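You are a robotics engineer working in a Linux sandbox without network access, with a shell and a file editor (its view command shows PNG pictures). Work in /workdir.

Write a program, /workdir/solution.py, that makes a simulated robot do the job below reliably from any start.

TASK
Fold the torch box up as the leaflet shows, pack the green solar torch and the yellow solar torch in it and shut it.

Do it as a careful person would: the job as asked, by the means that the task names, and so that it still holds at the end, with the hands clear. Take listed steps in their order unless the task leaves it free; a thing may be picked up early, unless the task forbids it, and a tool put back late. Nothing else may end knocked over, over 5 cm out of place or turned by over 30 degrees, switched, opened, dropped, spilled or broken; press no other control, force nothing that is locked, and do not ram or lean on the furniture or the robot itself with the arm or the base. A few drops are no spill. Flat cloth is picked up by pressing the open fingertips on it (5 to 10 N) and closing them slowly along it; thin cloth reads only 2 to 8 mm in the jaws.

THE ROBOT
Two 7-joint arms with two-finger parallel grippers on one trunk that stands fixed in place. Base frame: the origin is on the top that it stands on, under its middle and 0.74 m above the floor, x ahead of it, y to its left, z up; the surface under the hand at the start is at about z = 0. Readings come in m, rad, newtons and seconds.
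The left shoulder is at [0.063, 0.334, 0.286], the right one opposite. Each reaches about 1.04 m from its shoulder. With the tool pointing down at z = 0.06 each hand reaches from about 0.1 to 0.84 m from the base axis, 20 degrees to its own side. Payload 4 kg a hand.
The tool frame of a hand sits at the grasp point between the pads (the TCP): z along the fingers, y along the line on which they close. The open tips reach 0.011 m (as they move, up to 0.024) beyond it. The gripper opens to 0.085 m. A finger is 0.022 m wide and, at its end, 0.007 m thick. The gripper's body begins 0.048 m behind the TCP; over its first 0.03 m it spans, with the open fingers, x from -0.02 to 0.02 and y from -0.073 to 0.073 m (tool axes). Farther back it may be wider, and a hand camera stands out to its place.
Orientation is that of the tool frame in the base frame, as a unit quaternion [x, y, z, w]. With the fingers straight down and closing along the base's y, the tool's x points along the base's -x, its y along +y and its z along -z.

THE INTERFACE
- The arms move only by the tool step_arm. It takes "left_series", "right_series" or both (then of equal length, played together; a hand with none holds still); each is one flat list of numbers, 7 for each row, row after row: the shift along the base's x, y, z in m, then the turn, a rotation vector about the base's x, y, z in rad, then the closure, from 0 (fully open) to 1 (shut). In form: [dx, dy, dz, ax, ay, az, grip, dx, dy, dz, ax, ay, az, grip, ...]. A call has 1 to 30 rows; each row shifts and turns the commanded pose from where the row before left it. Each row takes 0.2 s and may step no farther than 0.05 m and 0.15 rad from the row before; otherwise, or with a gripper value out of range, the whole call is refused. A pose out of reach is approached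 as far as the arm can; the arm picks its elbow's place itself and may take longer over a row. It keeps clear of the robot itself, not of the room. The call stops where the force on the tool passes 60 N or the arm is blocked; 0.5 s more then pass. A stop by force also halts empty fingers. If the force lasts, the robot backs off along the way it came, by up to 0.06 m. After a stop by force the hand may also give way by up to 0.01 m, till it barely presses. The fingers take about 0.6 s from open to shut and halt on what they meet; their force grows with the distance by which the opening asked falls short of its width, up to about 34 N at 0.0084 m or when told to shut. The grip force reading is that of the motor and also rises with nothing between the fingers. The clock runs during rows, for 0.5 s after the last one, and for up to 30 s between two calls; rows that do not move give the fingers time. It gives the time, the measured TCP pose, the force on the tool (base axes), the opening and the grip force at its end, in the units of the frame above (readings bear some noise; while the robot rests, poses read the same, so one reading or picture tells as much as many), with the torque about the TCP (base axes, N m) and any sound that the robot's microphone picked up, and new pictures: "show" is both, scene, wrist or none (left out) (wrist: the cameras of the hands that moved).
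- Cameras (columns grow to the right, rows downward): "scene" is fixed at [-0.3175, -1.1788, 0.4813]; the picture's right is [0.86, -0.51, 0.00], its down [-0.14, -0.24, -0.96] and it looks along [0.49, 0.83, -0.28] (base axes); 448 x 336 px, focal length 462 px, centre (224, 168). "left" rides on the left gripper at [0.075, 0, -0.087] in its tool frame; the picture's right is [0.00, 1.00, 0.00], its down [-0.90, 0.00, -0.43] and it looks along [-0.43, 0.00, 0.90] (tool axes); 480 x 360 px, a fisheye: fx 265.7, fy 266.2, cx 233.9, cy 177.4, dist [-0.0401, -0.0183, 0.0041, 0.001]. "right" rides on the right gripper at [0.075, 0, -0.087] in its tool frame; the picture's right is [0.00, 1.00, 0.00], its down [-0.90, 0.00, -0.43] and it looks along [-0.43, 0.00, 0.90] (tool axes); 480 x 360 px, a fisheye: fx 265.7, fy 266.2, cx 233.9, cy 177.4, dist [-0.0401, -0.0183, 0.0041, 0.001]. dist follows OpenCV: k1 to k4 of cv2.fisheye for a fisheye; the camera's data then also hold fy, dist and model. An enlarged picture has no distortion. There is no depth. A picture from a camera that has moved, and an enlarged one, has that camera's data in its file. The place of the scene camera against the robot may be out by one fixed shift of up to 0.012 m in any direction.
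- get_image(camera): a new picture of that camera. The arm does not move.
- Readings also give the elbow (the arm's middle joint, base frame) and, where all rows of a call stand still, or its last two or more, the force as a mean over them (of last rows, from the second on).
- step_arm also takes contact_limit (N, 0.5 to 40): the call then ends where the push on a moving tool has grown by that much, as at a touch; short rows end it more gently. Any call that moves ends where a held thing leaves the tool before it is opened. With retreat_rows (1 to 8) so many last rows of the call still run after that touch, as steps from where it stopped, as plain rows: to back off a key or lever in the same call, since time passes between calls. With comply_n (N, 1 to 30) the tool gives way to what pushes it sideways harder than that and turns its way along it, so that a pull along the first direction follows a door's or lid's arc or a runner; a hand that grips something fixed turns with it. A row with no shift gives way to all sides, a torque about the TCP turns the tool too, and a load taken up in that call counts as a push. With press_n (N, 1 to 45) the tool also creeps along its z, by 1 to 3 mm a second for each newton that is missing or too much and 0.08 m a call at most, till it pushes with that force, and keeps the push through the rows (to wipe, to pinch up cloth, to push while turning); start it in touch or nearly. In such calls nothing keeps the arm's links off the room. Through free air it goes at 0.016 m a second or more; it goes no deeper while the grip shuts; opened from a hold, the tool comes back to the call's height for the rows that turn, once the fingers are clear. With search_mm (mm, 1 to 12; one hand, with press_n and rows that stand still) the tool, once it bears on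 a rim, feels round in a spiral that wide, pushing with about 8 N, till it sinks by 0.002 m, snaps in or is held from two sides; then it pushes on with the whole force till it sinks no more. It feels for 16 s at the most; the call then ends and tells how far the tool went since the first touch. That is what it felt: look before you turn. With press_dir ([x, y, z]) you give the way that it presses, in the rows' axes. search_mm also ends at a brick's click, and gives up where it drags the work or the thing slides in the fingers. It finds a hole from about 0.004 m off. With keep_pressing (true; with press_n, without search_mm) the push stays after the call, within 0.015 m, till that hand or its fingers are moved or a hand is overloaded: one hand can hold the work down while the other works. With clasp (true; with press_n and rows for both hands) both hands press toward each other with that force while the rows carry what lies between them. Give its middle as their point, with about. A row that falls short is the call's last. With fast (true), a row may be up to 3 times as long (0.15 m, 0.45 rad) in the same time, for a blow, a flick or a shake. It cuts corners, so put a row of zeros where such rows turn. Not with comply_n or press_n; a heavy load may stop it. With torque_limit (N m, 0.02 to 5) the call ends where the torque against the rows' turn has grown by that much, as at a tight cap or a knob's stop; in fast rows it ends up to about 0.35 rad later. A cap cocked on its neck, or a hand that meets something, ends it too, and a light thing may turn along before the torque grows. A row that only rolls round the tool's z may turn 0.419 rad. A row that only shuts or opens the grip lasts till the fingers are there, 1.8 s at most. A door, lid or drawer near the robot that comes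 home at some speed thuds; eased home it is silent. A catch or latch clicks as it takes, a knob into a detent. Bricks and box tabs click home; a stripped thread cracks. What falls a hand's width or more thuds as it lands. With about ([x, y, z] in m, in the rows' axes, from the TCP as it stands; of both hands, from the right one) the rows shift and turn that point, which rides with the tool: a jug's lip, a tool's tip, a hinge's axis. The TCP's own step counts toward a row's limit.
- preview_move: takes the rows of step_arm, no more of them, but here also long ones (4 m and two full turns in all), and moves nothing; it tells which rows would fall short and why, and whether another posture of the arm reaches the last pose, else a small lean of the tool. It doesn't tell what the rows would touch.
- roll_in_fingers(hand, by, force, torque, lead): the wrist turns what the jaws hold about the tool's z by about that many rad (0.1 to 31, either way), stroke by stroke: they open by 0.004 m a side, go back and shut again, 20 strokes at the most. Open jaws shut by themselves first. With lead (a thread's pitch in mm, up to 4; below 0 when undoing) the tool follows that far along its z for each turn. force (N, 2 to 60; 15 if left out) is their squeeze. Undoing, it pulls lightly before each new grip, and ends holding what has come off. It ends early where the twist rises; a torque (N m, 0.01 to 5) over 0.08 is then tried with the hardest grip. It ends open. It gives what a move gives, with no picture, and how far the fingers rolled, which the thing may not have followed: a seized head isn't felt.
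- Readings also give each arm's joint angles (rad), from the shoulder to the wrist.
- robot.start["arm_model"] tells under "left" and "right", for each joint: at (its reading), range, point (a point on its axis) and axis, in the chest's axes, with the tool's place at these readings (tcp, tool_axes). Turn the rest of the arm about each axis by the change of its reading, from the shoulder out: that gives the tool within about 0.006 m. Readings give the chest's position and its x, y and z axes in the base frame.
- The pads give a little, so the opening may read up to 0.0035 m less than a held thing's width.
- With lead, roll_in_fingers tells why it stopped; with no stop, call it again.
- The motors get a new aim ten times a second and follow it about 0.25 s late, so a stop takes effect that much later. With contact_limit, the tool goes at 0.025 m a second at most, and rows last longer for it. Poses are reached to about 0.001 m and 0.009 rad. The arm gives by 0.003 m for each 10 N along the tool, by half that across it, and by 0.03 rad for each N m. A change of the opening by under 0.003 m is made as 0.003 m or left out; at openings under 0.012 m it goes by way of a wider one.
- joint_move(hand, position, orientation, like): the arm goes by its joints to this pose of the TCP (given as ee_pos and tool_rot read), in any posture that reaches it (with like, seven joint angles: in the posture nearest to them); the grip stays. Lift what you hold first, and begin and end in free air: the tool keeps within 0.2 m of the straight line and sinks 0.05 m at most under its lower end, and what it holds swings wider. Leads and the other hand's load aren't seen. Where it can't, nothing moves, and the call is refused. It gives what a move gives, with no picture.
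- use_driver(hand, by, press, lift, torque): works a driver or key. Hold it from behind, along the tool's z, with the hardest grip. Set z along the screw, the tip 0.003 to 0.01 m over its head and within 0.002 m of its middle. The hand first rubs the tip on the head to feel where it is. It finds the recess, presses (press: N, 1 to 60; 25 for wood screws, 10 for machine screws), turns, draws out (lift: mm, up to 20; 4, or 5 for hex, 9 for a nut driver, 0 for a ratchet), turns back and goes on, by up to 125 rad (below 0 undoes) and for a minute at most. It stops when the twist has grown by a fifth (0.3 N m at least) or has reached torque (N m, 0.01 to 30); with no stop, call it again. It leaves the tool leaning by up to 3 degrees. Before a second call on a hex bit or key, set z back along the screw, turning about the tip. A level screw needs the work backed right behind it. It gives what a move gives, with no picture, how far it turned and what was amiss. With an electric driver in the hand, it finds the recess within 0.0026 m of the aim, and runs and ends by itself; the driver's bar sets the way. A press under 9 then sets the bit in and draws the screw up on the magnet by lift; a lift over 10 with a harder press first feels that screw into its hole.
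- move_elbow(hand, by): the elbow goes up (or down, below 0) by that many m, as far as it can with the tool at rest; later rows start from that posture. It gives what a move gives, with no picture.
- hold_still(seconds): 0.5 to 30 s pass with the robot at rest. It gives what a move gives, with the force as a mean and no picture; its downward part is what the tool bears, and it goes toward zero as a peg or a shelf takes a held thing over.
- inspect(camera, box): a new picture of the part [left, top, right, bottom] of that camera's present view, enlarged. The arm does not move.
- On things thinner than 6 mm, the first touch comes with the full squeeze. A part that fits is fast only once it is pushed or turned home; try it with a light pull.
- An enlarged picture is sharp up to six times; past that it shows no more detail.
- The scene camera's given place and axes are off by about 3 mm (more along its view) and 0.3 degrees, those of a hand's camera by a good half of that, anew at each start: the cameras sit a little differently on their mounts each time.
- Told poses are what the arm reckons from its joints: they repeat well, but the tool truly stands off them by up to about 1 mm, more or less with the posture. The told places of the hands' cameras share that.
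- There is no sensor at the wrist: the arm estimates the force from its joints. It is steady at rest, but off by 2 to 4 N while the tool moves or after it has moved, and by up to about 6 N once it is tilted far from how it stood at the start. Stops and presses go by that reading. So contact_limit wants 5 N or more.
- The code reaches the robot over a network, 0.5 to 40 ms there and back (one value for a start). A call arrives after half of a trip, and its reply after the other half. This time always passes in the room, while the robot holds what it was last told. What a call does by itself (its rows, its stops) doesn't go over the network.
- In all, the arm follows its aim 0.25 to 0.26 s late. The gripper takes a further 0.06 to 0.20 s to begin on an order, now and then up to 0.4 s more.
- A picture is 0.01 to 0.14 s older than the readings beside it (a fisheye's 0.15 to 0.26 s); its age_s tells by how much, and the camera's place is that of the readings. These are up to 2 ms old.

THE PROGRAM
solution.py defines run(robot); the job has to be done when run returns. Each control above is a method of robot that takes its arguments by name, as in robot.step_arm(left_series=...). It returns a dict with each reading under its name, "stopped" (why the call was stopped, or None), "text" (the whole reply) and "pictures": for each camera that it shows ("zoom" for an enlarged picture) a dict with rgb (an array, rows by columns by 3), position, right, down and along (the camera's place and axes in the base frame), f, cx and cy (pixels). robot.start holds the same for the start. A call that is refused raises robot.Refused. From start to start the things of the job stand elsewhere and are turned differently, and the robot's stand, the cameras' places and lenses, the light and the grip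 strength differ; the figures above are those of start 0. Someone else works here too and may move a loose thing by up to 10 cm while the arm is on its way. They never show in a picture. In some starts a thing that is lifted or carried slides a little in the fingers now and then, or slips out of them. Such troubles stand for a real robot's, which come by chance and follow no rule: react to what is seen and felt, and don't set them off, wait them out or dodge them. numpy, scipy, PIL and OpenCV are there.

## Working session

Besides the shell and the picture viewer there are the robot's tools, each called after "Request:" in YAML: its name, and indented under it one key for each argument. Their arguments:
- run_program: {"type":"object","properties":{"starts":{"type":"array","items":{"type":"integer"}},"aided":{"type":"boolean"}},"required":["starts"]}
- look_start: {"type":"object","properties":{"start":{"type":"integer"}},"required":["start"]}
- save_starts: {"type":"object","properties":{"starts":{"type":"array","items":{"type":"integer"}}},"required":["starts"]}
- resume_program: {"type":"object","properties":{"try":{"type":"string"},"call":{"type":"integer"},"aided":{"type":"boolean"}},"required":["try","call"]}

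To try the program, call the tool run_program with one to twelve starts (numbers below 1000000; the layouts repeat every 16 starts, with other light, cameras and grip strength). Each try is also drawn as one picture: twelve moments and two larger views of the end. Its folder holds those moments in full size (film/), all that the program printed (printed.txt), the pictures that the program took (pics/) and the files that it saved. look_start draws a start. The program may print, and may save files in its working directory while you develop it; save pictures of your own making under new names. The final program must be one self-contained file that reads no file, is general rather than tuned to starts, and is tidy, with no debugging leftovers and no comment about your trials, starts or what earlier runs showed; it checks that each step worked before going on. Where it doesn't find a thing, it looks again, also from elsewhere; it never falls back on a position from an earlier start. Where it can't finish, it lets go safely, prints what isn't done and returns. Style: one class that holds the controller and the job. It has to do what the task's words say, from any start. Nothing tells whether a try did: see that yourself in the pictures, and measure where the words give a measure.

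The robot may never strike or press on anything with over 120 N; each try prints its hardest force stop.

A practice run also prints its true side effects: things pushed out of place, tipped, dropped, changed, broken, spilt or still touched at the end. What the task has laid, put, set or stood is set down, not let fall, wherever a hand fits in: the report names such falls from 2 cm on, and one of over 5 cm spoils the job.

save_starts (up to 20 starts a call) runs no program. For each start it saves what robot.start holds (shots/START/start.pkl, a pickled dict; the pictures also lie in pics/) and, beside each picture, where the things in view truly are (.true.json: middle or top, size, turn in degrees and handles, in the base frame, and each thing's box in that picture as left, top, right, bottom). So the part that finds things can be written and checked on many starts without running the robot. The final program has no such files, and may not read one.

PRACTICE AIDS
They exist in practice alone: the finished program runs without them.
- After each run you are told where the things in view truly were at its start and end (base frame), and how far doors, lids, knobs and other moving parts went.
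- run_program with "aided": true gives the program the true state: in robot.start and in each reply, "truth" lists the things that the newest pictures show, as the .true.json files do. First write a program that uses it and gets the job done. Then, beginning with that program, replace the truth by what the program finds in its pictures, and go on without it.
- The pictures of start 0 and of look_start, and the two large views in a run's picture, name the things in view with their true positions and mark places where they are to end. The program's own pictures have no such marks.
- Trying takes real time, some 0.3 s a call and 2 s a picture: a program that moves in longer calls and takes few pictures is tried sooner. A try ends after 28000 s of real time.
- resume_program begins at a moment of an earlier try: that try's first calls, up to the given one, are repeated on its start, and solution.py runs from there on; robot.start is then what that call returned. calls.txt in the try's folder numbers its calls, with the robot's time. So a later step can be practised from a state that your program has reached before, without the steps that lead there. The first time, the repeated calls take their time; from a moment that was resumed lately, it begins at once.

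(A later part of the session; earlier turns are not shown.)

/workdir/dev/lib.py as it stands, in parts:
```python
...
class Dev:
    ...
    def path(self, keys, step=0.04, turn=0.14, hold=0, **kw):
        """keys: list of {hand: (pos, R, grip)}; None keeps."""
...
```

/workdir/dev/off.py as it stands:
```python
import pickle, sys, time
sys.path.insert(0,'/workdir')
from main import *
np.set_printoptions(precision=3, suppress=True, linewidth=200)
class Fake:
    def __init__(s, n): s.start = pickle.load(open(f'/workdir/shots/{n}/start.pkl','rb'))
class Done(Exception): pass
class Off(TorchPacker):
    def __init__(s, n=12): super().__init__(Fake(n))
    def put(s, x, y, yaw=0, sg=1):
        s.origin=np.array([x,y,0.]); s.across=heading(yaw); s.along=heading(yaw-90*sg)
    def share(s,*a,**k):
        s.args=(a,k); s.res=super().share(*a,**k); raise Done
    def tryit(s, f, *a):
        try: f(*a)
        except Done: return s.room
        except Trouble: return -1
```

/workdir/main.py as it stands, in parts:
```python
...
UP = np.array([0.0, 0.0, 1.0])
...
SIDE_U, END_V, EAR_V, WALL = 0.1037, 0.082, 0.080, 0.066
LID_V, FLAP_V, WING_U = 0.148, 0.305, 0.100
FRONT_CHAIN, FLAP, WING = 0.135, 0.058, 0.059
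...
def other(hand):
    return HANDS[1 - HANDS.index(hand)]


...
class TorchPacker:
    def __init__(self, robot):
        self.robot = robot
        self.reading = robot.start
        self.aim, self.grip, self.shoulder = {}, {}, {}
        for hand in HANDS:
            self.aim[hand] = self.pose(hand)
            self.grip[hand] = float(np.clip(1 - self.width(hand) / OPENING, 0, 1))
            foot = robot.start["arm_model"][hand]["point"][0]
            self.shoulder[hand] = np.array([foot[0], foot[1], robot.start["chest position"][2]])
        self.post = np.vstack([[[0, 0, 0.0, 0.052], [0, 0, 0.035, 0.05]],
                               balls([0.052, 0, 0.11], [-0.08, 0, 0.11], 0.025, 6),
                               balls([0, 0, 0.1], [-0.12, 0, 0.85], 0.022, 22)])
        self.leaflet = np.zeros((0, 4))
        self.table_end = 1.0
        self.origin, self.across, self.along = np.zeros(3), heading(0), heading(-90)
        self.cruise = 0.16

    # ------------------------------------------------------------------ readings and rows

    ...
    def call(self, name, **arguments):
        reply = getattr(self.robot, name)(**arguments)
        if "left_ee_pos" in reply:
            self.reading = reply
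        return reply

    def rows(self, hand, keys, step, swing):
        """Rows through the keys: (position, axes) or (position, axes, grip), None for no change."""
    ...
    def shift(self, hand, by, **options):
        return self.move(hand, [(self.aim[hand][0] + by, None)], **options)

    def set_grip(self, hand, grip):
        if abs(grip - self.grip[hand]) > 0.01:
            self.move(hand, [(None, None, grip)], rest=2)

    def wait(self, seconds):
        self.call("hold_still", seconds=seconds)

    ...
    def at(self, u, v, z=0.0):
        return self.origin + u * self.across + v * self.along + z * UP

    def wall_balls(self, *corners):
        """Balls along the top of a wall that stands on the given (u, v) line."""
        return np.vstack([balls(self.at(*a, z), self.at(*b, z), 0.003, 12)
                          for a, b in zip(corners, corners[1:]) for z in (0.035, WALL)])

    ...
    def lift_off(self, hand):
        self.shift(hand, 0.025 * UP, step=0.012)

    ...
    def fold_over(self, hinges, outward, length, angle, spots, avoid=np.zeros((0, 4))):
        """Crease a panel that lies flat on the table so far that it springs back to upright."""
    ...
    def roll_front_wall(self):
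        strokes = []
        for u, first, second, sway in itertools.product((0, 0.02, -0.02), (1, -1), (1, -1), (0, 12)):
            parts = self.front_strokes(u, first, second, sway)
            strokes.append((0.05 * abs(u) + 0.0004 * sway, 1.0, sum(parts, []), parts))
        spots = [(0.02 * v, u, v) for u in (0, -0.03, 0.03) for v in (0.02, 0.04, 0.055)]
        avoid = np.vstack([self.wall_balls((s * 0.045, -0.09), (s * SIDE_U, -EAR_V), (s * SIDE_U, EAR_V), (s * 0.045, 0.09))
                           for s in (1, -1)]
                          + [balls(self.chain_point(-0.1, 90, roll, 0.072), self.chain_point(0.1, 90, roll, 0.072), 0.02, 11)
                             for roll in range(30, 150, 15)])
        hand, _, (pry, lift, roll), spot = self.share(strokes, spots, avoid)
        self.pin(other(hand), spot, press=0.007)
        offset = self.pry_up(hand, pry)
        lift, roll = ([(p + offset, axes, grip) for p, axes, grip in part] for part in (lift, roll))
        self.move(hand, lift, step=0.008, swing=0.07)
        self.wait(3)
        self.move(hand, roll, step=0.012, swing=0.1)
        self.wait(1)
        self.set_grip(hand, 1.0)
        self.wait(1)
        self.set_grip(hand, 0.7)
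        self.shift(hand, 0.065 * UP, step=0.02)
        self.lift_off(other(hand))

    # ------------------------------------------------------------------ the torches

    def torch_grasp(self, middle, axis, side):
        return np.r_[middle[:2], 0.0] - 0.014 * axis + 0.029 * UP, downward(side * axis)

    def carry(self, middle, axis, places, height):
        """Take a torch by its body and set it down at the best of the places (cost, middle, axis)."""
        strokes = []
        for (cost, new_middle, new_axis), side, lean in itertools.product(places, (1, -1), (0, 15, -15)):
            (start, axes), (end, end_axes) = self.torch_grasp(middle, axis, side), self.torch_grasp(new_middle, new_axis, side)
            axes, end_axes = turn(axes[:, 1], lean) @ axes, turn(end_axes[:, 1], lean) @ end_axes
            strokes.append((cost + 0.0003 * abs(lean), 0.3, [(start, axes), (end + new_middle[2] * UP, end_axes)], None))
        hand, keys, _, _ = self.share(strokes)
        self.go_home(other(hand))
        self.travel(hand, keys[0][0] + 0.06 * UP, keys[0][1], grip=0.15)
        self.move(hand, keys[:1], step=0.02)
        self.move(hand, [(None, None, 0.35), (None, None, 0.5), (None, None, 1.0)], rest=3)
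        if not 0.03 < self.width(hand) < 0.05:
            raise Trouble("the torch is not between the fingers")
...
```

```bash
cd /workdir
python3 - <<'E'
s=open('main.py').read()
s=s.replace('''            self.reading = reply
        return reply
''','''            self.reading = reply
        self.clicks += sum(line.count("click") for line in reply["text"].splitlines() if line.startswith("heard"))
        return reply
''')
s=s.replace("        self.cruise = 0.16\n","        self.cruise = 0.16\n        self.clicks = 0\n")
s=s.replace('''        self.wait(1)
        self.set_grip(hand, 1.0)
        self.wait(1)
        self.set_grip(hand, 0.7)
        self.shift(hand, 0.065 * UP, step=0.02)
        self.lift_off(other(hand))
''','''        self.set_grip(hand, 1.0)
        for _ in range(4):
            if self.clicks < 2:
                self.shift(hand, -0.003 * UP, step=0.002, rest=1)
        self.set_grip(hand, 0.7)
        self.shift(hand, 0.075 * UP, step=0.02)
        self.lift_off(other(hand))

    def tray_balls(self):
        return self.wall_balls((-SIDE_U, -END_V), (-SIDE_U, EAR_V), (SIDE_U, EAR_V), (SIDE_U, -END_V), (-SIDE_U, -END_V))

    def fold_flap(self):
        hinges = [(0.02 * abs(u), self.at(u, FLAP_V)) for u in (0, -0.035, 0.035, -0.07, 0.07)]
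        spots = [(0.0, u, v) for u in (0, -0.04, 0.04, -0.08, 0.08) for v in (0.17, 0.19)]
        avoid = np.vstack([self.tray_balls(), self.wall_balls((-0.1, 0.25), (0.1, 0.25))])
        self.fold_over(hinges, self.along, FLAP, 178, spots, avoid)

    def fold_wing(self, side):
        hinges = [(0.0, self.at(side * WING_U, v)) for v in (0.228, 0.245, 0.262)]
        spots = [(0.0, -side * u, v) for u in (0, 0.03, 0.06) for v in (0.17, 0.21, 0.25)]
        avoid = np.vstack([self.tray_balls(), self.wall_balls((-WING_U, 0.18), (-WING_U, 0.295), (WING_U, 0.295)),
                           self.wall_balls((side * 0.045, 0.2), (side * 0.045, 0.28))])
        self.fold_over(hinges, side * self.across, WING, 157, spots, avoid)
''')
open('main.py','w').write(s)
E
cat > /tmp/a.py <<'E'
import sys; sys.path.insert(0,'/workdir/dev')
from off import *
j=Off()
for x in (0.22,0.24,0.26):
  for y in (0.09,0.12,0.15,0.18,0.21,0.25,0.3,0.34):
    j.put(x,y); print(x,y,np.array([j.tryit(j.fold_flap),j.tryit(j.fold_wing,1),j.tryit(j.fold_wing,-1)]))
E
python3 /tmp/a.py
```

```text
0.22 0.09 [0.015 0.032 0.028]
0.22 0.12 [0.027 0.031 0.032]
0.22 0.15 [0.031 0.032 0.021]
0.22 0.18 [ 0.032  0.032 -1.   ]
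0.22 0.21 [ 0.032  0.032 -1.   ]
0.22 0.25 [ 0.033  0.031 -1.   ]
0.22 0.3 [ 0.032  0.03  -1.   ]
0.22 0.34 [0.032 0.03  0.021]
0.24 0.09 [0.022 0.032 0.048]
0.24 0.12 [0.031 0.036 0.033]
0.24 0.15 [0.029 0.029 0.022]
0.24 0.18 [ 0.032  0.032 -1.   ]
0.24 0.21 [ 0.032  0.036 -1.   ]
0.24 0.25 [ 0.031  0.032 -1.   ]
0.24 0.3 [ 0.032  0.03  -1.   ]
0.24 0.34 [0.032 0.03  0.022]
0.26 0.09 [0.033 0.032 0.048]
0.26 0.12 [0.033 0.031 0.033]
0.26 0.15 [0.033 0.037 0.027]
0.26 0.18 [0.033 0.038 0.001]
0.26 0.21 [ 0.033  0.038 -1.   ]
0.26 0.25 [ 0.032  0.032 -1.   ]
0.26 0.3 [ 0.032  0.032 -1.   ]
0.26 0.34 [0.032 0.03  0.027]
```

```bash
cd /workdir && ls . dev runs && wc -l main.py dev/*.py
```

```text
.:
__pycache__
a.png
b.png
dev
dump.py
gripview.py
m_scene.png
main.py
mk.sh
mont.py
montage.py
ortho.py
pics
runs
shots
solution.py
start0
topdown.py
tv.py

dev:
aid.py
e1.py
e2.py
e3.py
e4.py
e5.py
e6.py
e7.py
lib.py
off.py
t1.py
t2.py
t3.py
t4.py

runs:
002_start4
003_start0
004_start3
005_start3
006_start9
007_start9
008_start9
009_start9
010_start4
011_start4
012_start2
013_start2
014_start2
015_start12
016_start12
017_start12
018_start12
019_start12
020_start12
021_start12
022_start12
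023_start12
024_start12
025_start12
026_start12
027_start12
028_start12
029_start12
  575 main.py
   57 dev/aid.py
   19 dev/e1.py
   22 dev/e2.py
   35 dev/e3.py
   18 dev/e4.py
   24 dev/e5.py
   18 dev/e6.py
   13 dev/e7.py
  122 dev/lib.py
   17 dev/off.py
   14 dev/t1.py
   10 dev/t2.py
   11 dev/t3.py
   22 dev/t4.py
  977 total
```

```bash
cd /workdir && cat main.py
```

```text
"""Fold the twin pack box, pack the two solar torches in it and shut it."""
import itertools

import cv2
import numpy as np
from scipy.spatial.transform import Rotation

HANDS = ("left", "right")
UP = np.array([0.0, 0.0, 1.0])

# The blank, in m. u runs across it, v along it toward the lid, from the middle of its floor.
CARD = 0.002
SIDE_U, END_V, EAR_V, WALL = 0.1037, 0.082, 0.080, 0.066
LID_V, FLAP_V, WING_U = 0.148, 0.305, 0.100
FRONT_CHAIN, FLAP, WING = 0.135, 0.058, 0.059

# The hand, in m along its own axes.
TIP, PAD_HALF, PAD_THICK, OPENING = 0.0237, 0.011, 0.0075, 0.085
UPPER_ARM, FOREARM, WRIST = 0.4208, 0.3143, 0.3095


class Trouble(Exception):
    """A step did not go as planned."""


def unit(v):
    v = np.asarray(v, float)
    return v / np.linalg.norm(v)


def turn(axis, degrees):
    return Rotation.from_rotvec(unit(axis) * np.radians(degrees)).as_matrix()


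def heading(degrees):
    return np.array([np.cos(np.radians(degrees)), np.sin(np.radians(degrees)), 0.0])


def bearing(v):
    return np.degrees(np.arctan2(v[1], v[0]))


def wrap(degrees):
    return (degrees + 180.0) % 360.0 - 180.0


def downward(camera, lean=0.0, toward=None):
    """Tool axes with the fingers down and the camera on the given side, the wrist leaning over."""
    x = unit([camera[0], camera[1], 0.0])
    axes = np.column_stack([x, np.cross(-UP, x), -UP])
    return turn(np.cross(UP, toward), lean) @ axes if lean else axes


def tip_reach(opening):
    """How far the fingertips stand out beyond the TCP."""
    return TIP + 0.93 * (np.sqrt(0.0568 ** 2 - (opening / 2 - 0.0052) ** 2) - 0.0566)


def other(hand):
    return HANDS[1 - HANDS.index(hand)]


def gap(a, b):
    """Least distance between two sets of balls, each given as rows of x, y, z, radius."""
    if not len(a) or not len(b):
        return 1.0
    square = (a[:, :3] ** 2).sum(1)[:, None] + (b[:, :3] ** 2).sum(1) - 2 * a[:, :3] @ b[:, :3].T
    return float((np.sqrt(np.maximum(square, 0)) - a[:, 3:] - b[:, 3]).min())


def balls(start, end, radius, count):
    return np.column_stack([np.linspace(start, end, count), np.full(count, radius)])


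class TorchPacker:
    def __init__(self, robot):
        self.robot = robot
        self.reading = robot.start
        self.aim, self.grip, self.shoulder = {}, {}, {}
        for hand in HANDS:
            self.aim[hand] = self.pose(hand)
            self.grip[hand] = float(np.clip(1 - self.width(hand) / OPENING, 0, 1))
            foot = robot.start["arm_model"][hand]["point"][0]
            self.shoulder[hand] = np.array([foot[0], foot[1], robot.start["chest position"][2]])
        self.post = np.vstack([[[0, 0, 0.0, 0.052], [0, 0, 0.035, 0.05]],
                               balls([0.052, 0, 0.11], [-0.08, 0, 0.11], 0.025, 6),
                               balls([0, 0, 0.1], [-0.12, 0, 0.85], 0.022, 22)])
        self.leaflet = np.zeros((0, 4))
        self.table_end = 1.0
        self.origin, self.across, self.along = np.zeros(3), heading(0), heading(-90)
        self.cruise = 0.16
        self.clicks = 0

    # ------------------------------------------------------------------ readings and rows

    def pose(self, hand):
        return (np.array(self.reading[hand + "_ee_pos"]),
                Rotation.from_quat(self.reading[hand + "_tool_rot"]).as_matrix())

    def width(self, hand):
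        return self.reading[hand + "_grip_width"]

    def force(self, hand):
        return np.array(self.reading[hand + "_ft_force"])

    def call(self, name, **arguments):
        reply = getattr(self.robot, name)(**arguments)
        if "left_ee_pos" in reply:
            self.reading = reply
        self.clicks += sum(line.count("click") for line in reply["text"].splitlines() if line.startswith("heard"))
        return reply

    def rows(self, hand, keys, step, swing):
        """Rows through the keys: (position, axes) or (position, axes, grip), None for no change."""
        position, axes = self.aim[hand]
        grip, rows = self.grip[hand], []
        for key in keys:
            new_position = position if key[0] is None else np.array(key[0], float)
            new_axes = axes if key[1] is None else key[1]
            new_grip = key[2] if len(key) > 2 else grip
            shift = new_position - position
            spin = Rotation.from_matrix(new_axes @ axes.T).as_rotvec()
            count = int(np.ceil(max(np.linalg.norm(shift) / step, np.linalg.norm(spin) / swing, 0.5) - 1e-6))
            rows += [[*(shift / count), *(spin / count), grip + (new_grip - grip) * (i + 1) / count]
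                     for i in range(count)]
            position, axes, grip = new_position, new_axes, new_grip
        return rows, (position, axes)

    def move(self, hand, keys, step=0.04, swing=0.14, rest=0, **options):
        """Play the keys. Tells whether the call ended at a touch that was asked for."""
        rows, end = self.rows(hand, keys, step, swing)
        rows += [[0.0] * 6 + rows[-1][6:]] * rest
        for first in range(0, len(rows), 30):
            part = rows[first:first + 30]
            series = [float(np.clip(x, -1, 1)) for row in part for x in row]
            reply = self.call("step_arm", **{hand + "_series": series}, **options)
            self.grip[hand] = float(np.clip(part[-1][6], 0, 1))
            if reply["stopped"]:
                self.aim[hand] = self.pose(hand)
                if "contact_limit" in options and "as much as was asked" in reply["stopped"]:
                    return True
                raise Trouble(f"the {hand} hand was {reply['stopped']}")
            if "out of reach" in reply["text"]:
                self.aim[hand] = self.pose(hand)
                raise Trouble(f"the {hand} hand fell short of its aim")
        self.aim[hand] = end
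        return False

    def shift(self, hand, by, **options):
        return self.move(hand, [(self.aim[hand][0] + by, None)], **options)

    def set_grip(self, hand, grip):
        if abs(grip - self.grip[hand]) > 0.01:
            self.move(hand, [(None, None, grip)], rest=2)

    def wait(self, seconds):
        self.call("hold_still", seconds=seconds)

    # ------------------------------------------------------------------ the arms' own shape

    def posture(self, hand, position, axes):
        """Elbow, wrist, roll of the last joint and the slack to the joints' ends, with the elbow up."""
        shoulder, wrist = self.shoulder[hand], position - WRIST * axes[:, 2]
        span = np.linalg.norm(wrist - shoulder)
        line = (wrist - shoulder) / span
        reach = np.clip(span, 0.2, 0.73)
        foot = (UPPER_ARM ** 2 - FOREARM ** 2 + reach ** 2) / (2 * reach)
        elbow = shoulder + foot * line + np.sqrt(UPPER_ARM ** 2 - foot ** 2) * unit(UP - line[2] * line)
        forearm = unit(wrist - elbow)
        bend = np.arccos(np.clip(forearm @ axes[:, 2], -1, 1))
        camera = axes[:, 0] + axes[2, 0] * (axes[:, 2] - UP) / (1 - axes[2, 2])
        roll = np.radians(wrap(bearing(camera) - bearing(line)))
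        slack = min(span - 0.243, 0.72 - span, 0.1 * (2.0 - bend), 0.1 * (2.85 - abs(roll)),
                    0.1 * (2.8 - abs(np.arctan2(line[1], line[0]))), np.hypot(*(wrist - shoulder)[:2]) - 0.14)
        return elbow, wrist, roll, slack

    @staticmethod
    def hand_balls(position, axes, grip):
        half = (1 - grip) * OPENING / 2
        local = [[0, 0, -0.055, 0.022], [0, 0, -0.09, 0.04], [0, 0, -0.125, 0.041],
                 [0.08, 0, -0.1, 0.028], [0.055, 0.025, -0.172, 0.025], [0.055, -0.025, -0.172, 0.025]]
        for side in (-1, 1):
            local += [[0, side * (half + 0.002), 0.0 + 0.012 * grip, 0.012],
                      [0, side * (half + 0.003), -0.017 + 0.012 * grip, 0.013],
                      [0, side * (half + 0.015), -0.036 + 0.01 * grip, 0.018],
                      [0, side * (0.6 * half + 0.031), -0.058 + 0.014 * grip, 0.02],
                      [0, side * (0.15 * half + 0.046), -0.08 + 0.018 * grip, 0.02]]
        local = np.array(local)
        return np.column_stack([position + local[:, :3] @ axes.T, local[:, 3]])

    def column(self, hand):
        return balls(self.shoulder[hand] * [1, 1, 0], self.shoulder[hand], 0.05, 7)

    def shape(self, hand, keys, grip):
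        """The balls that the arm fills on its way through the keys, and its least slack."""
        parts, least, last_roll = [], 1.0, None
        for key in keys:
            position, axes = key[:2]
            elbow, wrist, roll, slack = self.posture(hand, position, axes)
            if last_roll is not None and abs(roll - last_roll) > np.pi:
                slack = -1.0
            lower = np.vstack([balls(wrist, position - 0.165 * axes[:, 2], 0.046, 4),
                               self.hand_balls(position, axes, key[2] if len(key) > 2 else grip)])
            least, last_roll = min(least, slack, gap(lower, self.column(hand))), roll
            parts += [lower, balls(self.shoulder[hand], elbow, 0.052, 9), balls(elbow, wrist, 0.05, 7)]
        filled = np.vstack(parts)
        return filled, min(least, gap(filled, np.vstack([self.post, self.leaflet, self.column(other(hand))])))

    def standing(self, hand):
        """The balls that the arm fills now."""
        position, axes = self.pose(hand)
        elbow, wrist = np.array(self.reading[hand + "_elbow"]), position - WRIST * axes[:, 2]
        return np.vstack([balls(self.shoulder[hand], elbow, 0.052, 9), balls(elbow, wrist, 0.05, 7),
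                          balls(wrist, position - 0.165 * axes[:, 2], 0.046, 4),
                          self.hand_balls(position, axes, self.grip[hand])])

    # ------------------------------------------------------------------ ways through the air

    def sweep(self, hand, points, first_axes, last_axes):
        """Poses along a polyline; the hand spins the way that its last joint has room for."""
        points = np.array(points)
        run = np.r_[0, np.cumsum(np.linalg.norm(np.diff(points, axis=0), axis=1) + 1e-6)]
        leans, rolls = [], []
        for point, axes in ((points[0], first_axes), (points[-1], last_axes)):
            lean = Rotation.align_vectors([axes[:, 2]], [-UP])[0]
            leans.append(lean.as_rotvec())
            rolls.append(wrap(bearing(lean.inv().apply(axes[:, 0])) - bearing(point - self.shoulder[hand])))
        count = int(np.ceil(max(run[-1] / 0.04, abs(rolls[1] - rolls[0]) / 15,
                                np.linalg.norm(leans[1] - leans[0]) / 0.12, 1)))
        keys = []
        for part in np.arange(1, count + 1) / count:
            point = np.array([np.interp(part * run[-1], run, points[:, i]) for i in range(3)])
            camera = heading(bearing(point - self.shoulder[hand]) + rolls[0] + part * (rolls[1] - rolls[0]))
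            lean = Rotation.from_rotvec(leans[0] + part * (leans[1] - leans[0])).as_matrix()
            keys.append((point, lean @ downward(camera)))
        return keys

    def route(self, hand, position, axes, height):
        """The shortest clear way up, across and down to the pose, or None."""
        start, start_axes = self.aim[hand]
        obstacle = self.standing(other(hand))
        now = min(self.shape(hand, [(start, start_axes)], self.grip[hand])[1], gap(self.standing(hand), obstacle))
        there, slack = self.shape(hand, [(position, axes)], self.grip[hand])
        wanted = min(0.02, now - 0.004, slack - 0.004, gap(there, obstacle) - 0.004)
        options = []
        for rise in (0.0, 0.08):
            first = np.r_[start[:2], max(start[2], height + rise)]
            last = np.r_[position[:2], max(position[2], height + rise)]
            options.append([first, last])
            for x, y in itertools.product((0.12, 0.2, 0.28, 0.36, 0.44), np.arange(-0.6, 0.61, 0.1)):
                options.append([first, np.array([x, y, (first[2] + last[2]) / 2]), last])
            for swing in (0.3, 0.36):
                ends = [bearing(p - self.shoulder[hand]) for p in (first, last)]
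                options.append([first] + [self.shoulder[hand] * [1, 1, 0] + swing * heading(a) + UP * first[2]
                                          for a in np.linspace(*ends, 7)[1:-1]] + [last])
        options.sort(key=lambda o: np.linalg.norm(np.diff([start, *o, position], axis=0), axis=1).sum())
        best, best_room = None, 0.0
        for points in options[:90]:
            keys = [(points[0], start_axes), *self.sweep(hand, points, start_axes, axes), (position, axes)]
            filled, slack = self.shape(hand, keys, self.grip[hand])
            room = min(slack, gap(filled, obstacle))
            if room >= wanted:
                return keys
            if room > best_room:
                best, best_room = keys, room
        return best

    def travel(self, hand, position, axes, grip=None, height=None, step=0.045):
        """Bring the hand through the air to a pose that is itself in the air."""
        height = self.cruise if height is None else height
        self.aim[hand] = self.pose(hand)
        keys = self.route(hand, np.array(position, float), axes, height)
        if keys is None:
            raise Trouble(f"there is no clear way for the {hand} hand")
        if grip is not None:
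            keys = keys[:1] + [(*key, grip) for key in keys[1:]]
        self.move(hand, keys, step=step, swing=0.148)
        if np.linalg.norm(self.pose(hand)[0] - position) > 0.002:
            self.aim[hand] = self.pose(hand)
            self.move(hand, [(position, axes)], step=0.02)

    def home_pose(self, hand):
        return np.array([0.34, self.shoulder[hand][1], 0.24]), downward(heading(0))

    def go_home(self, hand):
        if np.linalg.norm(self.pose(hand)[0] - self.home_pose(hand)[0]) > 0.01:
            self.travel(hand, *self.home_pose(hand))

    def unwind(self, hand):
        """From the start, bring the arm to its own side with the elbow up and the camera outward."""
        position, axes = self.aim[hand]
        self.move(hand, [(np.r_[position[:2], 0.36], None), (np.r_[min(position[0], 0.38), position[1], 0.36], None)])
        position, axes = self.home_pose(hand)
        self.call("joint_move", hand=hand, position=[float(position[0]), float(position[1]), 0.32],
                  orientation=Rotation.from_matrix(axes).as_quat().tolist(), like=[0, 0.05, 0, 1.8, 0, 1.3, 0])
        self.aim[hand] = self.pose(hand)

    # ------------------------------------------------------------------ sharing the work

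    def at(self, u, v, z=0.0):
        return self.origin + u * self.across + v * self.along + z * UP

    def wall_balls(self, *corners):
        """Balls along the top of a wall that stands on the given (u, v) line."""
        return np.vstack([balls(self.at(*a, z), self.at(*b, z), 0.003, 12)
                          for a, b in zip(corners, corners[1:]) for z in (0.035, WALL)])

    def share(self, strokes, spots=(), avoid=np.zeros((0, 4))):
        """Pick the hand and stroke, and a spot where the other hand pins the card, with the most room.

        strokes are (cost, grip, keys, tag); spots are (cost, u, v)."""
< truncated lines 312-318 >
....at(u, v, CARD + abs(axes[2, :2]) @ [PAD_HALF, PAD_THICK]) - TIP * axes[:, 2]
            filled, slack = self.shape(hand, [(point, axes), (point + 0.1 * UP, axes)], 1.0)
            slack = min(slack, gap(self.hand_balls(point, axes, 1.0), avoid) + 0.015)
            cost += 0.0001 * lean[0]
            if slack > 0:
                pins[hand].append((min(slack, 0.03) - cost, slack, cost, filled, (point, axes)))
        best, best_score = None, -1.0
        for hand, (cost, grip, keys, tag) in itertools.product(HANDS, strokes):
            sample = [keys[i] for i in np.unique(np.linspace(0, len(keys) - 1, 12).round().astype(int))]
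            filled, slack = self.shape(hand, [(keys[0][0] + 0.08 * UP, keys[0][1])] + sample, grip)
            if slack <= 0 or min(slack, 0.03) - cost <= best_score:
                continue
            if not spots:
                best, best_score = (hand, keys, tag, None, slack), min(slack, 0.03) - cost
            for bound, pin_slack, pin_cost, pin_filled, pin in sorted(pins[other(hand)], key=lambda p: -p[0]):
                if bound - cost <= best_score:
                    break
                room = min(slack, pin_slack, gap(filled, pin_filled))
                if room > 0 and min(room, 0.03) - cost - pin_cost > best_score:
                    best, best_score = (hand, keys, tag, pin, room), min(room, 0.03) - cost - pin_cost
        if best is None:
            raise Trouble("the hands cannot reach the work together")
        self.room = best[4]
        return best[:4]

    def touch_down(self, hand, depth):
        """Feel down for a surface; returns the height of the TCP where it barely presses."""
        if not self.shift(hand, -depth * UP, step=0.0025, contact_limit=6):
            raise Trouble(f"the {hand} hand found nothing under it")
        return self.pose(hand)[0][2]

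    def pin(self, hand, spot, press=0.006):
        """Hold the card down on the table with the shut fingertips."""
        point, axes = spot
        self.go_home(other(hand))
        self.travel(hand, point + 0.008 * UP, axes, grip=1.0)
        self.shift(hand, -(0.008 + press) * UP, step=0.004)
        if self.force(hand)[2] < 7:
            raise Trouble("the card is not pinned")

    def lift_off(self, hand):
        self.shift(hand, 0.025 * UP, step=0.012)

    # ------------------------------------------------------------------ strokes

    @staticmethod
    def leading(point, inward, camera, lean=0.0):
        """The pose that puts the fingertip's leading edge at the point; the wrist leans back."""
        axes = downward(camera, lean, -inward)
        side = np.sign(camera @ inward)
        return point - axes @ [side * PAD_HALF, 0, TIP], axes

    def prying_stroke(self, hinge, outward, length, camera):
        """Push on the edge of a flat panel, carry it a little way up by friction and let it go."""
        def key(degrees, radius):
            way = np.cos(np.radians(degrees)) * outward + np.sin(np.radians(degrees)) * UP
            return (*self.leading(hinge + radius * way - 0.0015 * UP, -outward, camera), 1.0)

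        return ([key(0, length + 0.008)] + [key(a, length - 0.003) for a in np.linspace(0, 38, 9)]
                + [key(38, length + 0.012), key(14, length + 0.012)])

    def pry_up(self, hand, keys):
        """Play a prying stroke, fitted to where the finger feels the edge. Returns the edge's offset."""
        inward = unit(keys[1][0] - keys[0][0])
        self.travel(hand, keys[0][0] + 0.01 * UP, keys[0][1], grip=1.0)
        self.move(hand, keys[:1], step=0.004)
        for extra in (-0.002, 0.0, 0.002, 0.004, 0.006):
            self.move(hand, [(keys[1][0] + extra * inward, None)], step=0.003)
            lag = (self.aim[hand][0] - self.pose(hand)[0]) @ inward
            if lag > 0.0021:
                break
        else:
            raise Trouble("the finger does not feel the edge of the card")
        offset = (extra + 0.003 - lag) * inward
        self.move(hand, [(p + offset, axes) for p, axes, _ in keys[1:-2]], step=0.008)
        self.wait(3)
        self.move(hand, [(p + offset, axes) for p, axes, _ in keys[-2:]], step=0.015)
        return offset

    def folding_stroke(self, hinge, outward, length, angle, camera):
        """Come under the lifted edge, walk the panel upright, then fold it over by its back."""
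        keys = [self.leading(hinge + (length + 0.01) * outward + 0.003 * UP, -outward, camera)]
        for a in [*np.arange(16, 90, 7.0), *np.arange(90, angle, 10.0), angle]:
            c, s = np.cos(np.radians(a)), np.sin(np.radians(a))
            if a < 90:
                point = hinge + (length * c + CARD / 2 * s - 0.001) * outward + (length * s - 0.015) * UP
            else:
                radius = length - 0.016
                point = hinge + (radius * c + CARD / 2 * s) * outward + (radius * s + CARD / 2 * (1 - c)) * UP
            keys.append(self.leading(point, -outward, camera))
        return [(*key, 1.0) for key in keys]

    def fold_over(self, hinges, outward, length, angle, spots, avoid=np.zeros((0, 4))):
        """Crease a panel that lies flat on the table so far that it springs back to upright."""
        strokes = []
        for (cost, hinge), side in itertools.product(hinges, (1, -1)):
            pry = self.prying_stroke(hinge, outward, length, side * outward)
            fold = self.folding_stroke(hinge, outward, length, angle, side * outward)
            strokes.append((cost, 1.0, pry + fold, (pry, fold)))
        hand, _, (pry, fold), spot = self.share(strokes, spots, avoid)
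        self.pin(other(hand), spot)
        offset = self.pry_up(hand, pry)
        fold = [(p + offset, axes) for p, axes, _ in fold]
        self.move(hand, fold, step=0.01)
        self.wait(7)
        back = fold[:-int((angle - 90) / 10) - 3:-1]
        self.move(hand, back + [(back[-1][0] + 0.015 * outward, None)], step=0.015)
        self.shift(hand, 0.04 * UP)
        self.lift_off(other(hand))
        return hand

    # ------------------------------------------------------------------ the leaflet's steps

    def raise_side(self, side):
        hinges = [(0.02 * abs(v), self.at(side * SIDE_U, v)) for v in (0, -0.035, 0.035, -0.068, 0.068)]
        spots = [(0.02 * abs(v), -side * u, v) for u in (0.0, 0.025, 0.05) for v in (0, -0.06, 0.06)]
        avoid = np.vstack([self.wall_balls((u * side, -0.14), (u * side, 0.14)) for u in (-SIDE_U, 0.07, SIDE_U)])
        self.fold_over(hinges, side * self.across, WALL, 160, spots, avoid)

    def drag(self, origin, across):
        """Take the far side between the fingers and slide the box to a new place."""
        strokes = []
        spin = wrap(bearing(across) - bearing(self.across))
        for v, side in itertools.product((0, -0.05, 0.05), (1, -1)):
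            grasp = self.at(SIDE_U, v, WALL - 0.024 + TIP) - self.origin
            keys = []
            for part in np.linspace(0, 1, 9):
                spun = turn(UP, part * spin)
                keys.append((self.origin + part * (origin - self.origin) + spun @ grasp, downward(spun @ self.along * side)))
            strokes.append((0.05 * abs(v), 0.7, keys, None))
        hand, keys, _, _ = self.share(strokes)
        self.go_home(other(hand))
        self.travel(hand, keys[0][0] + 0.05 * UP, keys[0][1], grip=0.5)
        self.move(hand, keys[:1], step=0.015)
        self.move(hand, [(None, None, 0.75), (None, None, 0.9), (None, None, 1.0)], rest=3)
        self.move(hand, [(p + 0.001 * UP, axes) for p, axes in keys], step=0.015, swing=0.05)
        self.move(hand, [(p, None) for p, _ in keys[-1:]])
        self.set_grip(hand, 0.65)
        self.shift(hand, 0.05 * UP, step=0.02)
        self.origin, self.across, self.along = origin, across, turn(UP, spin) @ self.along

    def fold_ear(self, side, end, reach):
        """Take an ear between the fingers and turn it about its crease into the box."""
        hinge = self.at(side * SIDE_U, end * EAR_V, 0.046 + TIP)
        ways = [np.cos(a) * end * self.along - np.sin(a) * side * self.across
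                for a in np.radians(np.linspace(-27, reach, 21))]
        strokes = [(0.0, 0.85, [(hinge + 0.042 * way, downward(facing * way)) for way in ways], None)
                   for facing in (1, -1)]
        hand, keys, _, _ = self.share(strokes)
        self.go_home(other(hand))
        self.travel(hand, keys[0][0] + 0.04 * UP, keys[0][1], grip=0.55)
        self.move(hand, keys[:1], step=0.015)
        self.move(hand, [(None, None, 0.75), (None, None, 0.9), (None, None, 1.0)], rest=3)
        self.move(hand, keys[1:])
        self.wait(7)
        self.move(hand, keys[:12:-1])
        self.set_grip(hand, 0.75)
        self.shift(hand, 0.04 * UP, step=0.02)

    def chain_point(self, u, root, roll, reach):
        """A point on the outer face of the inner wall, for given angles of the front wall and the roll."""
        def way(degrees):
            return -np.cos(np.radians(degrees)) * self.along + np.sin(np.radians(degrees)) * UP
        return (self.at(u, -END_V, CARD / 2) + WALL * way(root) + 0.005 * way(root + roll / 2)
                + reach * way(root + roll) + CARD / 2 * way(root + roll - 90))

    def front_strokes(self, u, first, second, sway):
        """Lift the far edge of the inner wall, push the front wall upright, then roll the wall over."""
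        def swayed(axes, part=1.0):
            return turn(np.cross(UP, self.across), sway * part) @ axes

        def nose(point, lean=0.0, under=0.0):
            axes = swayed(downward(first * self.along, lean, -self.along), (lean / 30) ** 2)
            return point - axes @ [first * PAD_HALF, 0, TIP - under], axes, 1.0

        def fork(point, lean, opening, offset):
            axes = swayed(downward(second * self.across, lean, -self.along))
            ahead = np.sign(axes[:, 1] @ self.along) * axes[:, 1]
            return point - offset * ahead - tip_reach(opening) * axes[:, 2], axes, 1 - opening / OPENING

        pry = self.prying_stroke(self.at(u, -END_V), -self.along, FRONT_CHAIN, first * self.along)
        lift = [nose(self.at(u, -END_V - FRONT_CHAIN - 0.01, 0.01))]
        lift += [nose(self.chain_point(u, root, roll, 0.063), lean, under) for root, roll, lean, under in
                 ((12, 2, 5, 0.018), (17, 6, 18, 0.02), (22, 10, 30, 0.023), (28, 14, 30, 0.026), (35, 16, 30, 0.028))]
        lift += [nose(self.chain_point(u, root, 18, 0.037), 30) for root in (45, 55, 65, 75, 85, 90)]
        roll = [fork(self.chain_point(u, 90, roll, 0.037), 30, opening, opening / 2 + PAD_THICK)
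                for roll, opening in ((30, 0), (35, 0.02), (45, 0.045), (58, 0.045), (70, 0.045))]
        roll += [fork(self.at(u, -END_V - CARD / 2, z), lean, opening, -opening / 2) for z, lean, opening in
                 ((0.054, 30, 0.045), (0.052, 15, 0.045), (0.046, 0, 0.045), (0.032, 0, 0.04),
                  (0.024, 0, 0.03), (0.02, 0, 0.02), (0.02, 0, 0.012))]
        return pry, lift, roll

    def roll_front_wall(self):
        strokes = []
        for u, first, second, sway in itertools.product((0, 0.02, -0.02), (1, -1), (1, -1), (0, 12)):
            parts = self.front_strokes(u, first, second, sway)
            strokes.append((0.05 * abs(u) + 0.0004 * sway, 1.0, sum(parts, []), parts))
        spots = [(0.02 * v, u, v) for u in (0, -0.03, 0.03) for v in (0.02, 0.04, 0.055)]
        avoid = np.vstack([self.wall_balls((s * 0.045, -0.09), (s * SIDE_U, -EAR_V), (s * SIDE_U, EAR_V), (s * 0.045, 0.09))
                           for s in (1, -1)]
                          + [balls(self.chain_point(-0.1, 90, roll, 0.072), self.chain_point(0.1, 90, roll, 0.072), 0.02, 11)
                             for roll in range(30, 150, 15)])
        hand, _, (pry, lift, roll), spot = self.share(strokes, spots, avoid)
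        self.pin(other(hand), spot, press=0.007)
        offset = self.pry_up(hand, pry)
        lift, roll = ([(p + offset, axes, grip) for p, axes, grip in part] for part in (lift, roll))
        self.move(hand, lift, step=0.008, swing=0.07)
        self.wait(3)
        self.move(hand, roll, step=0.012, swing=0.1)
        self.set_grip(hand, 1.0)
        for _ in range(4):
            if self.clicks < 2:
                self.shift(hand, -0.003 * UP, step=0.002, rest=1)
        self.set_grip(hand, 0.7)
        self.shift(hand, 0.075 * UP, step=0.02)
        self.lift_off(other(hand))

    def tray_balls(self):
        return self.wall_balls((-SIDE_U, -END_V), (-SIDE_U, EAR_V), (SIDE_U, EAR_V), (SIDE_U, -END_V), (-SIDE_U, -END_V))

    def fold_flap(self):
        hinges = [(0.02 * abs(u), self.at(u, FLAP_V)) for u in (0, -0.035, 0.035, -0.07, 0.07)]
        spots = [(0.0, u, v) for u in (0, -0.04, 0.04, -0.08, 0.08) for v in (0.17, 0.19)]
        avoid = np.vstack([self.tray_balls(), self.wall_balls((-0.1, 0.25), (0.1, 0.25))])
        self.fold_over(hinges, self.along, FLAP, 178, spots, avoid)

    def fold_wing(self, side):
        hinges = [(0.0, self.at(side * WING_U, v)) for v in (0.228, 0.245, 0.262)]
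        spots = [(0.0, -side * u, v) for u in (0, 0.03, 0.06) for v in (0.17, 0.21, 0.25)]
        avoid = np.vstack([self.tray_balls(), self.wall_balls((-WING_U, 0.18), (-WING_U, 0.295), (WING_U, 0.295)),
                           self.wall_balls((side * 0.045, 0.2), (side * 0.045, 0.28))])
        self.fold_over(hinges, side * self.across, WING, 157, spots, avoid)

    # ------------------------------------------------------------------ the torches

    def torch_grasp(self, middle, axis, side):
        return np.r_[middle[:2], 0.0] - 0.014 * axis + 0.029 * UP, downward(side * axis)

    def carry(self, middle, axis, places, height):
        """Take a torch by its body and set it down at the best of the places (cost, middle, axis)."""
        strokes = []
        for (cost, new_middle, new_axis), side, lean in itertools.product(places, (1, -1), (0, 15, -15)):
            (start, axes), (end, end_axes) = self.torch_grasp(middle, axis, side), self.torch_grasp(new_middle, new_axis, side)
            axes, end_axes = turn(axes[:, 1], lean) @ axes, turn(end_axes[:, 1], lean) @ end_axes
            strokes.append((cost + 0.0003 * abs(lean), 0.3, [(start, axes), (end + new_middle[2] * UP, end_axes)], None))
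        hand, keys, _, _ = self.share(strokes)
        self.go_home(other(hand))
        self.travel(hand, keys[0][0] + 0.06 * UP, keys[0][1], grip=0.15)
        self.move(hand, keys[:1], step=0.02)
        self.move(hand, [(None, None, 0.35), (None, None, 0.5), (None, None, 1.0)], rest=3)
        if not 0.03 < self.width(hand) < 0.05:
            raise Trouble("the torch is not between the fingers")
        self.shift(hand, 0.02 * UP, step=0.01)
        self.travel(hand, keys[1][0] + 0.015 * UP, keys[1][1], height=height, step=0.03)
        self.move(hand, keys[1:], step=0.005)
        self.set_grip(hand, 0.38)
        self.shift(hand, 0.07 * UP, step=0.02)
        return hand
```

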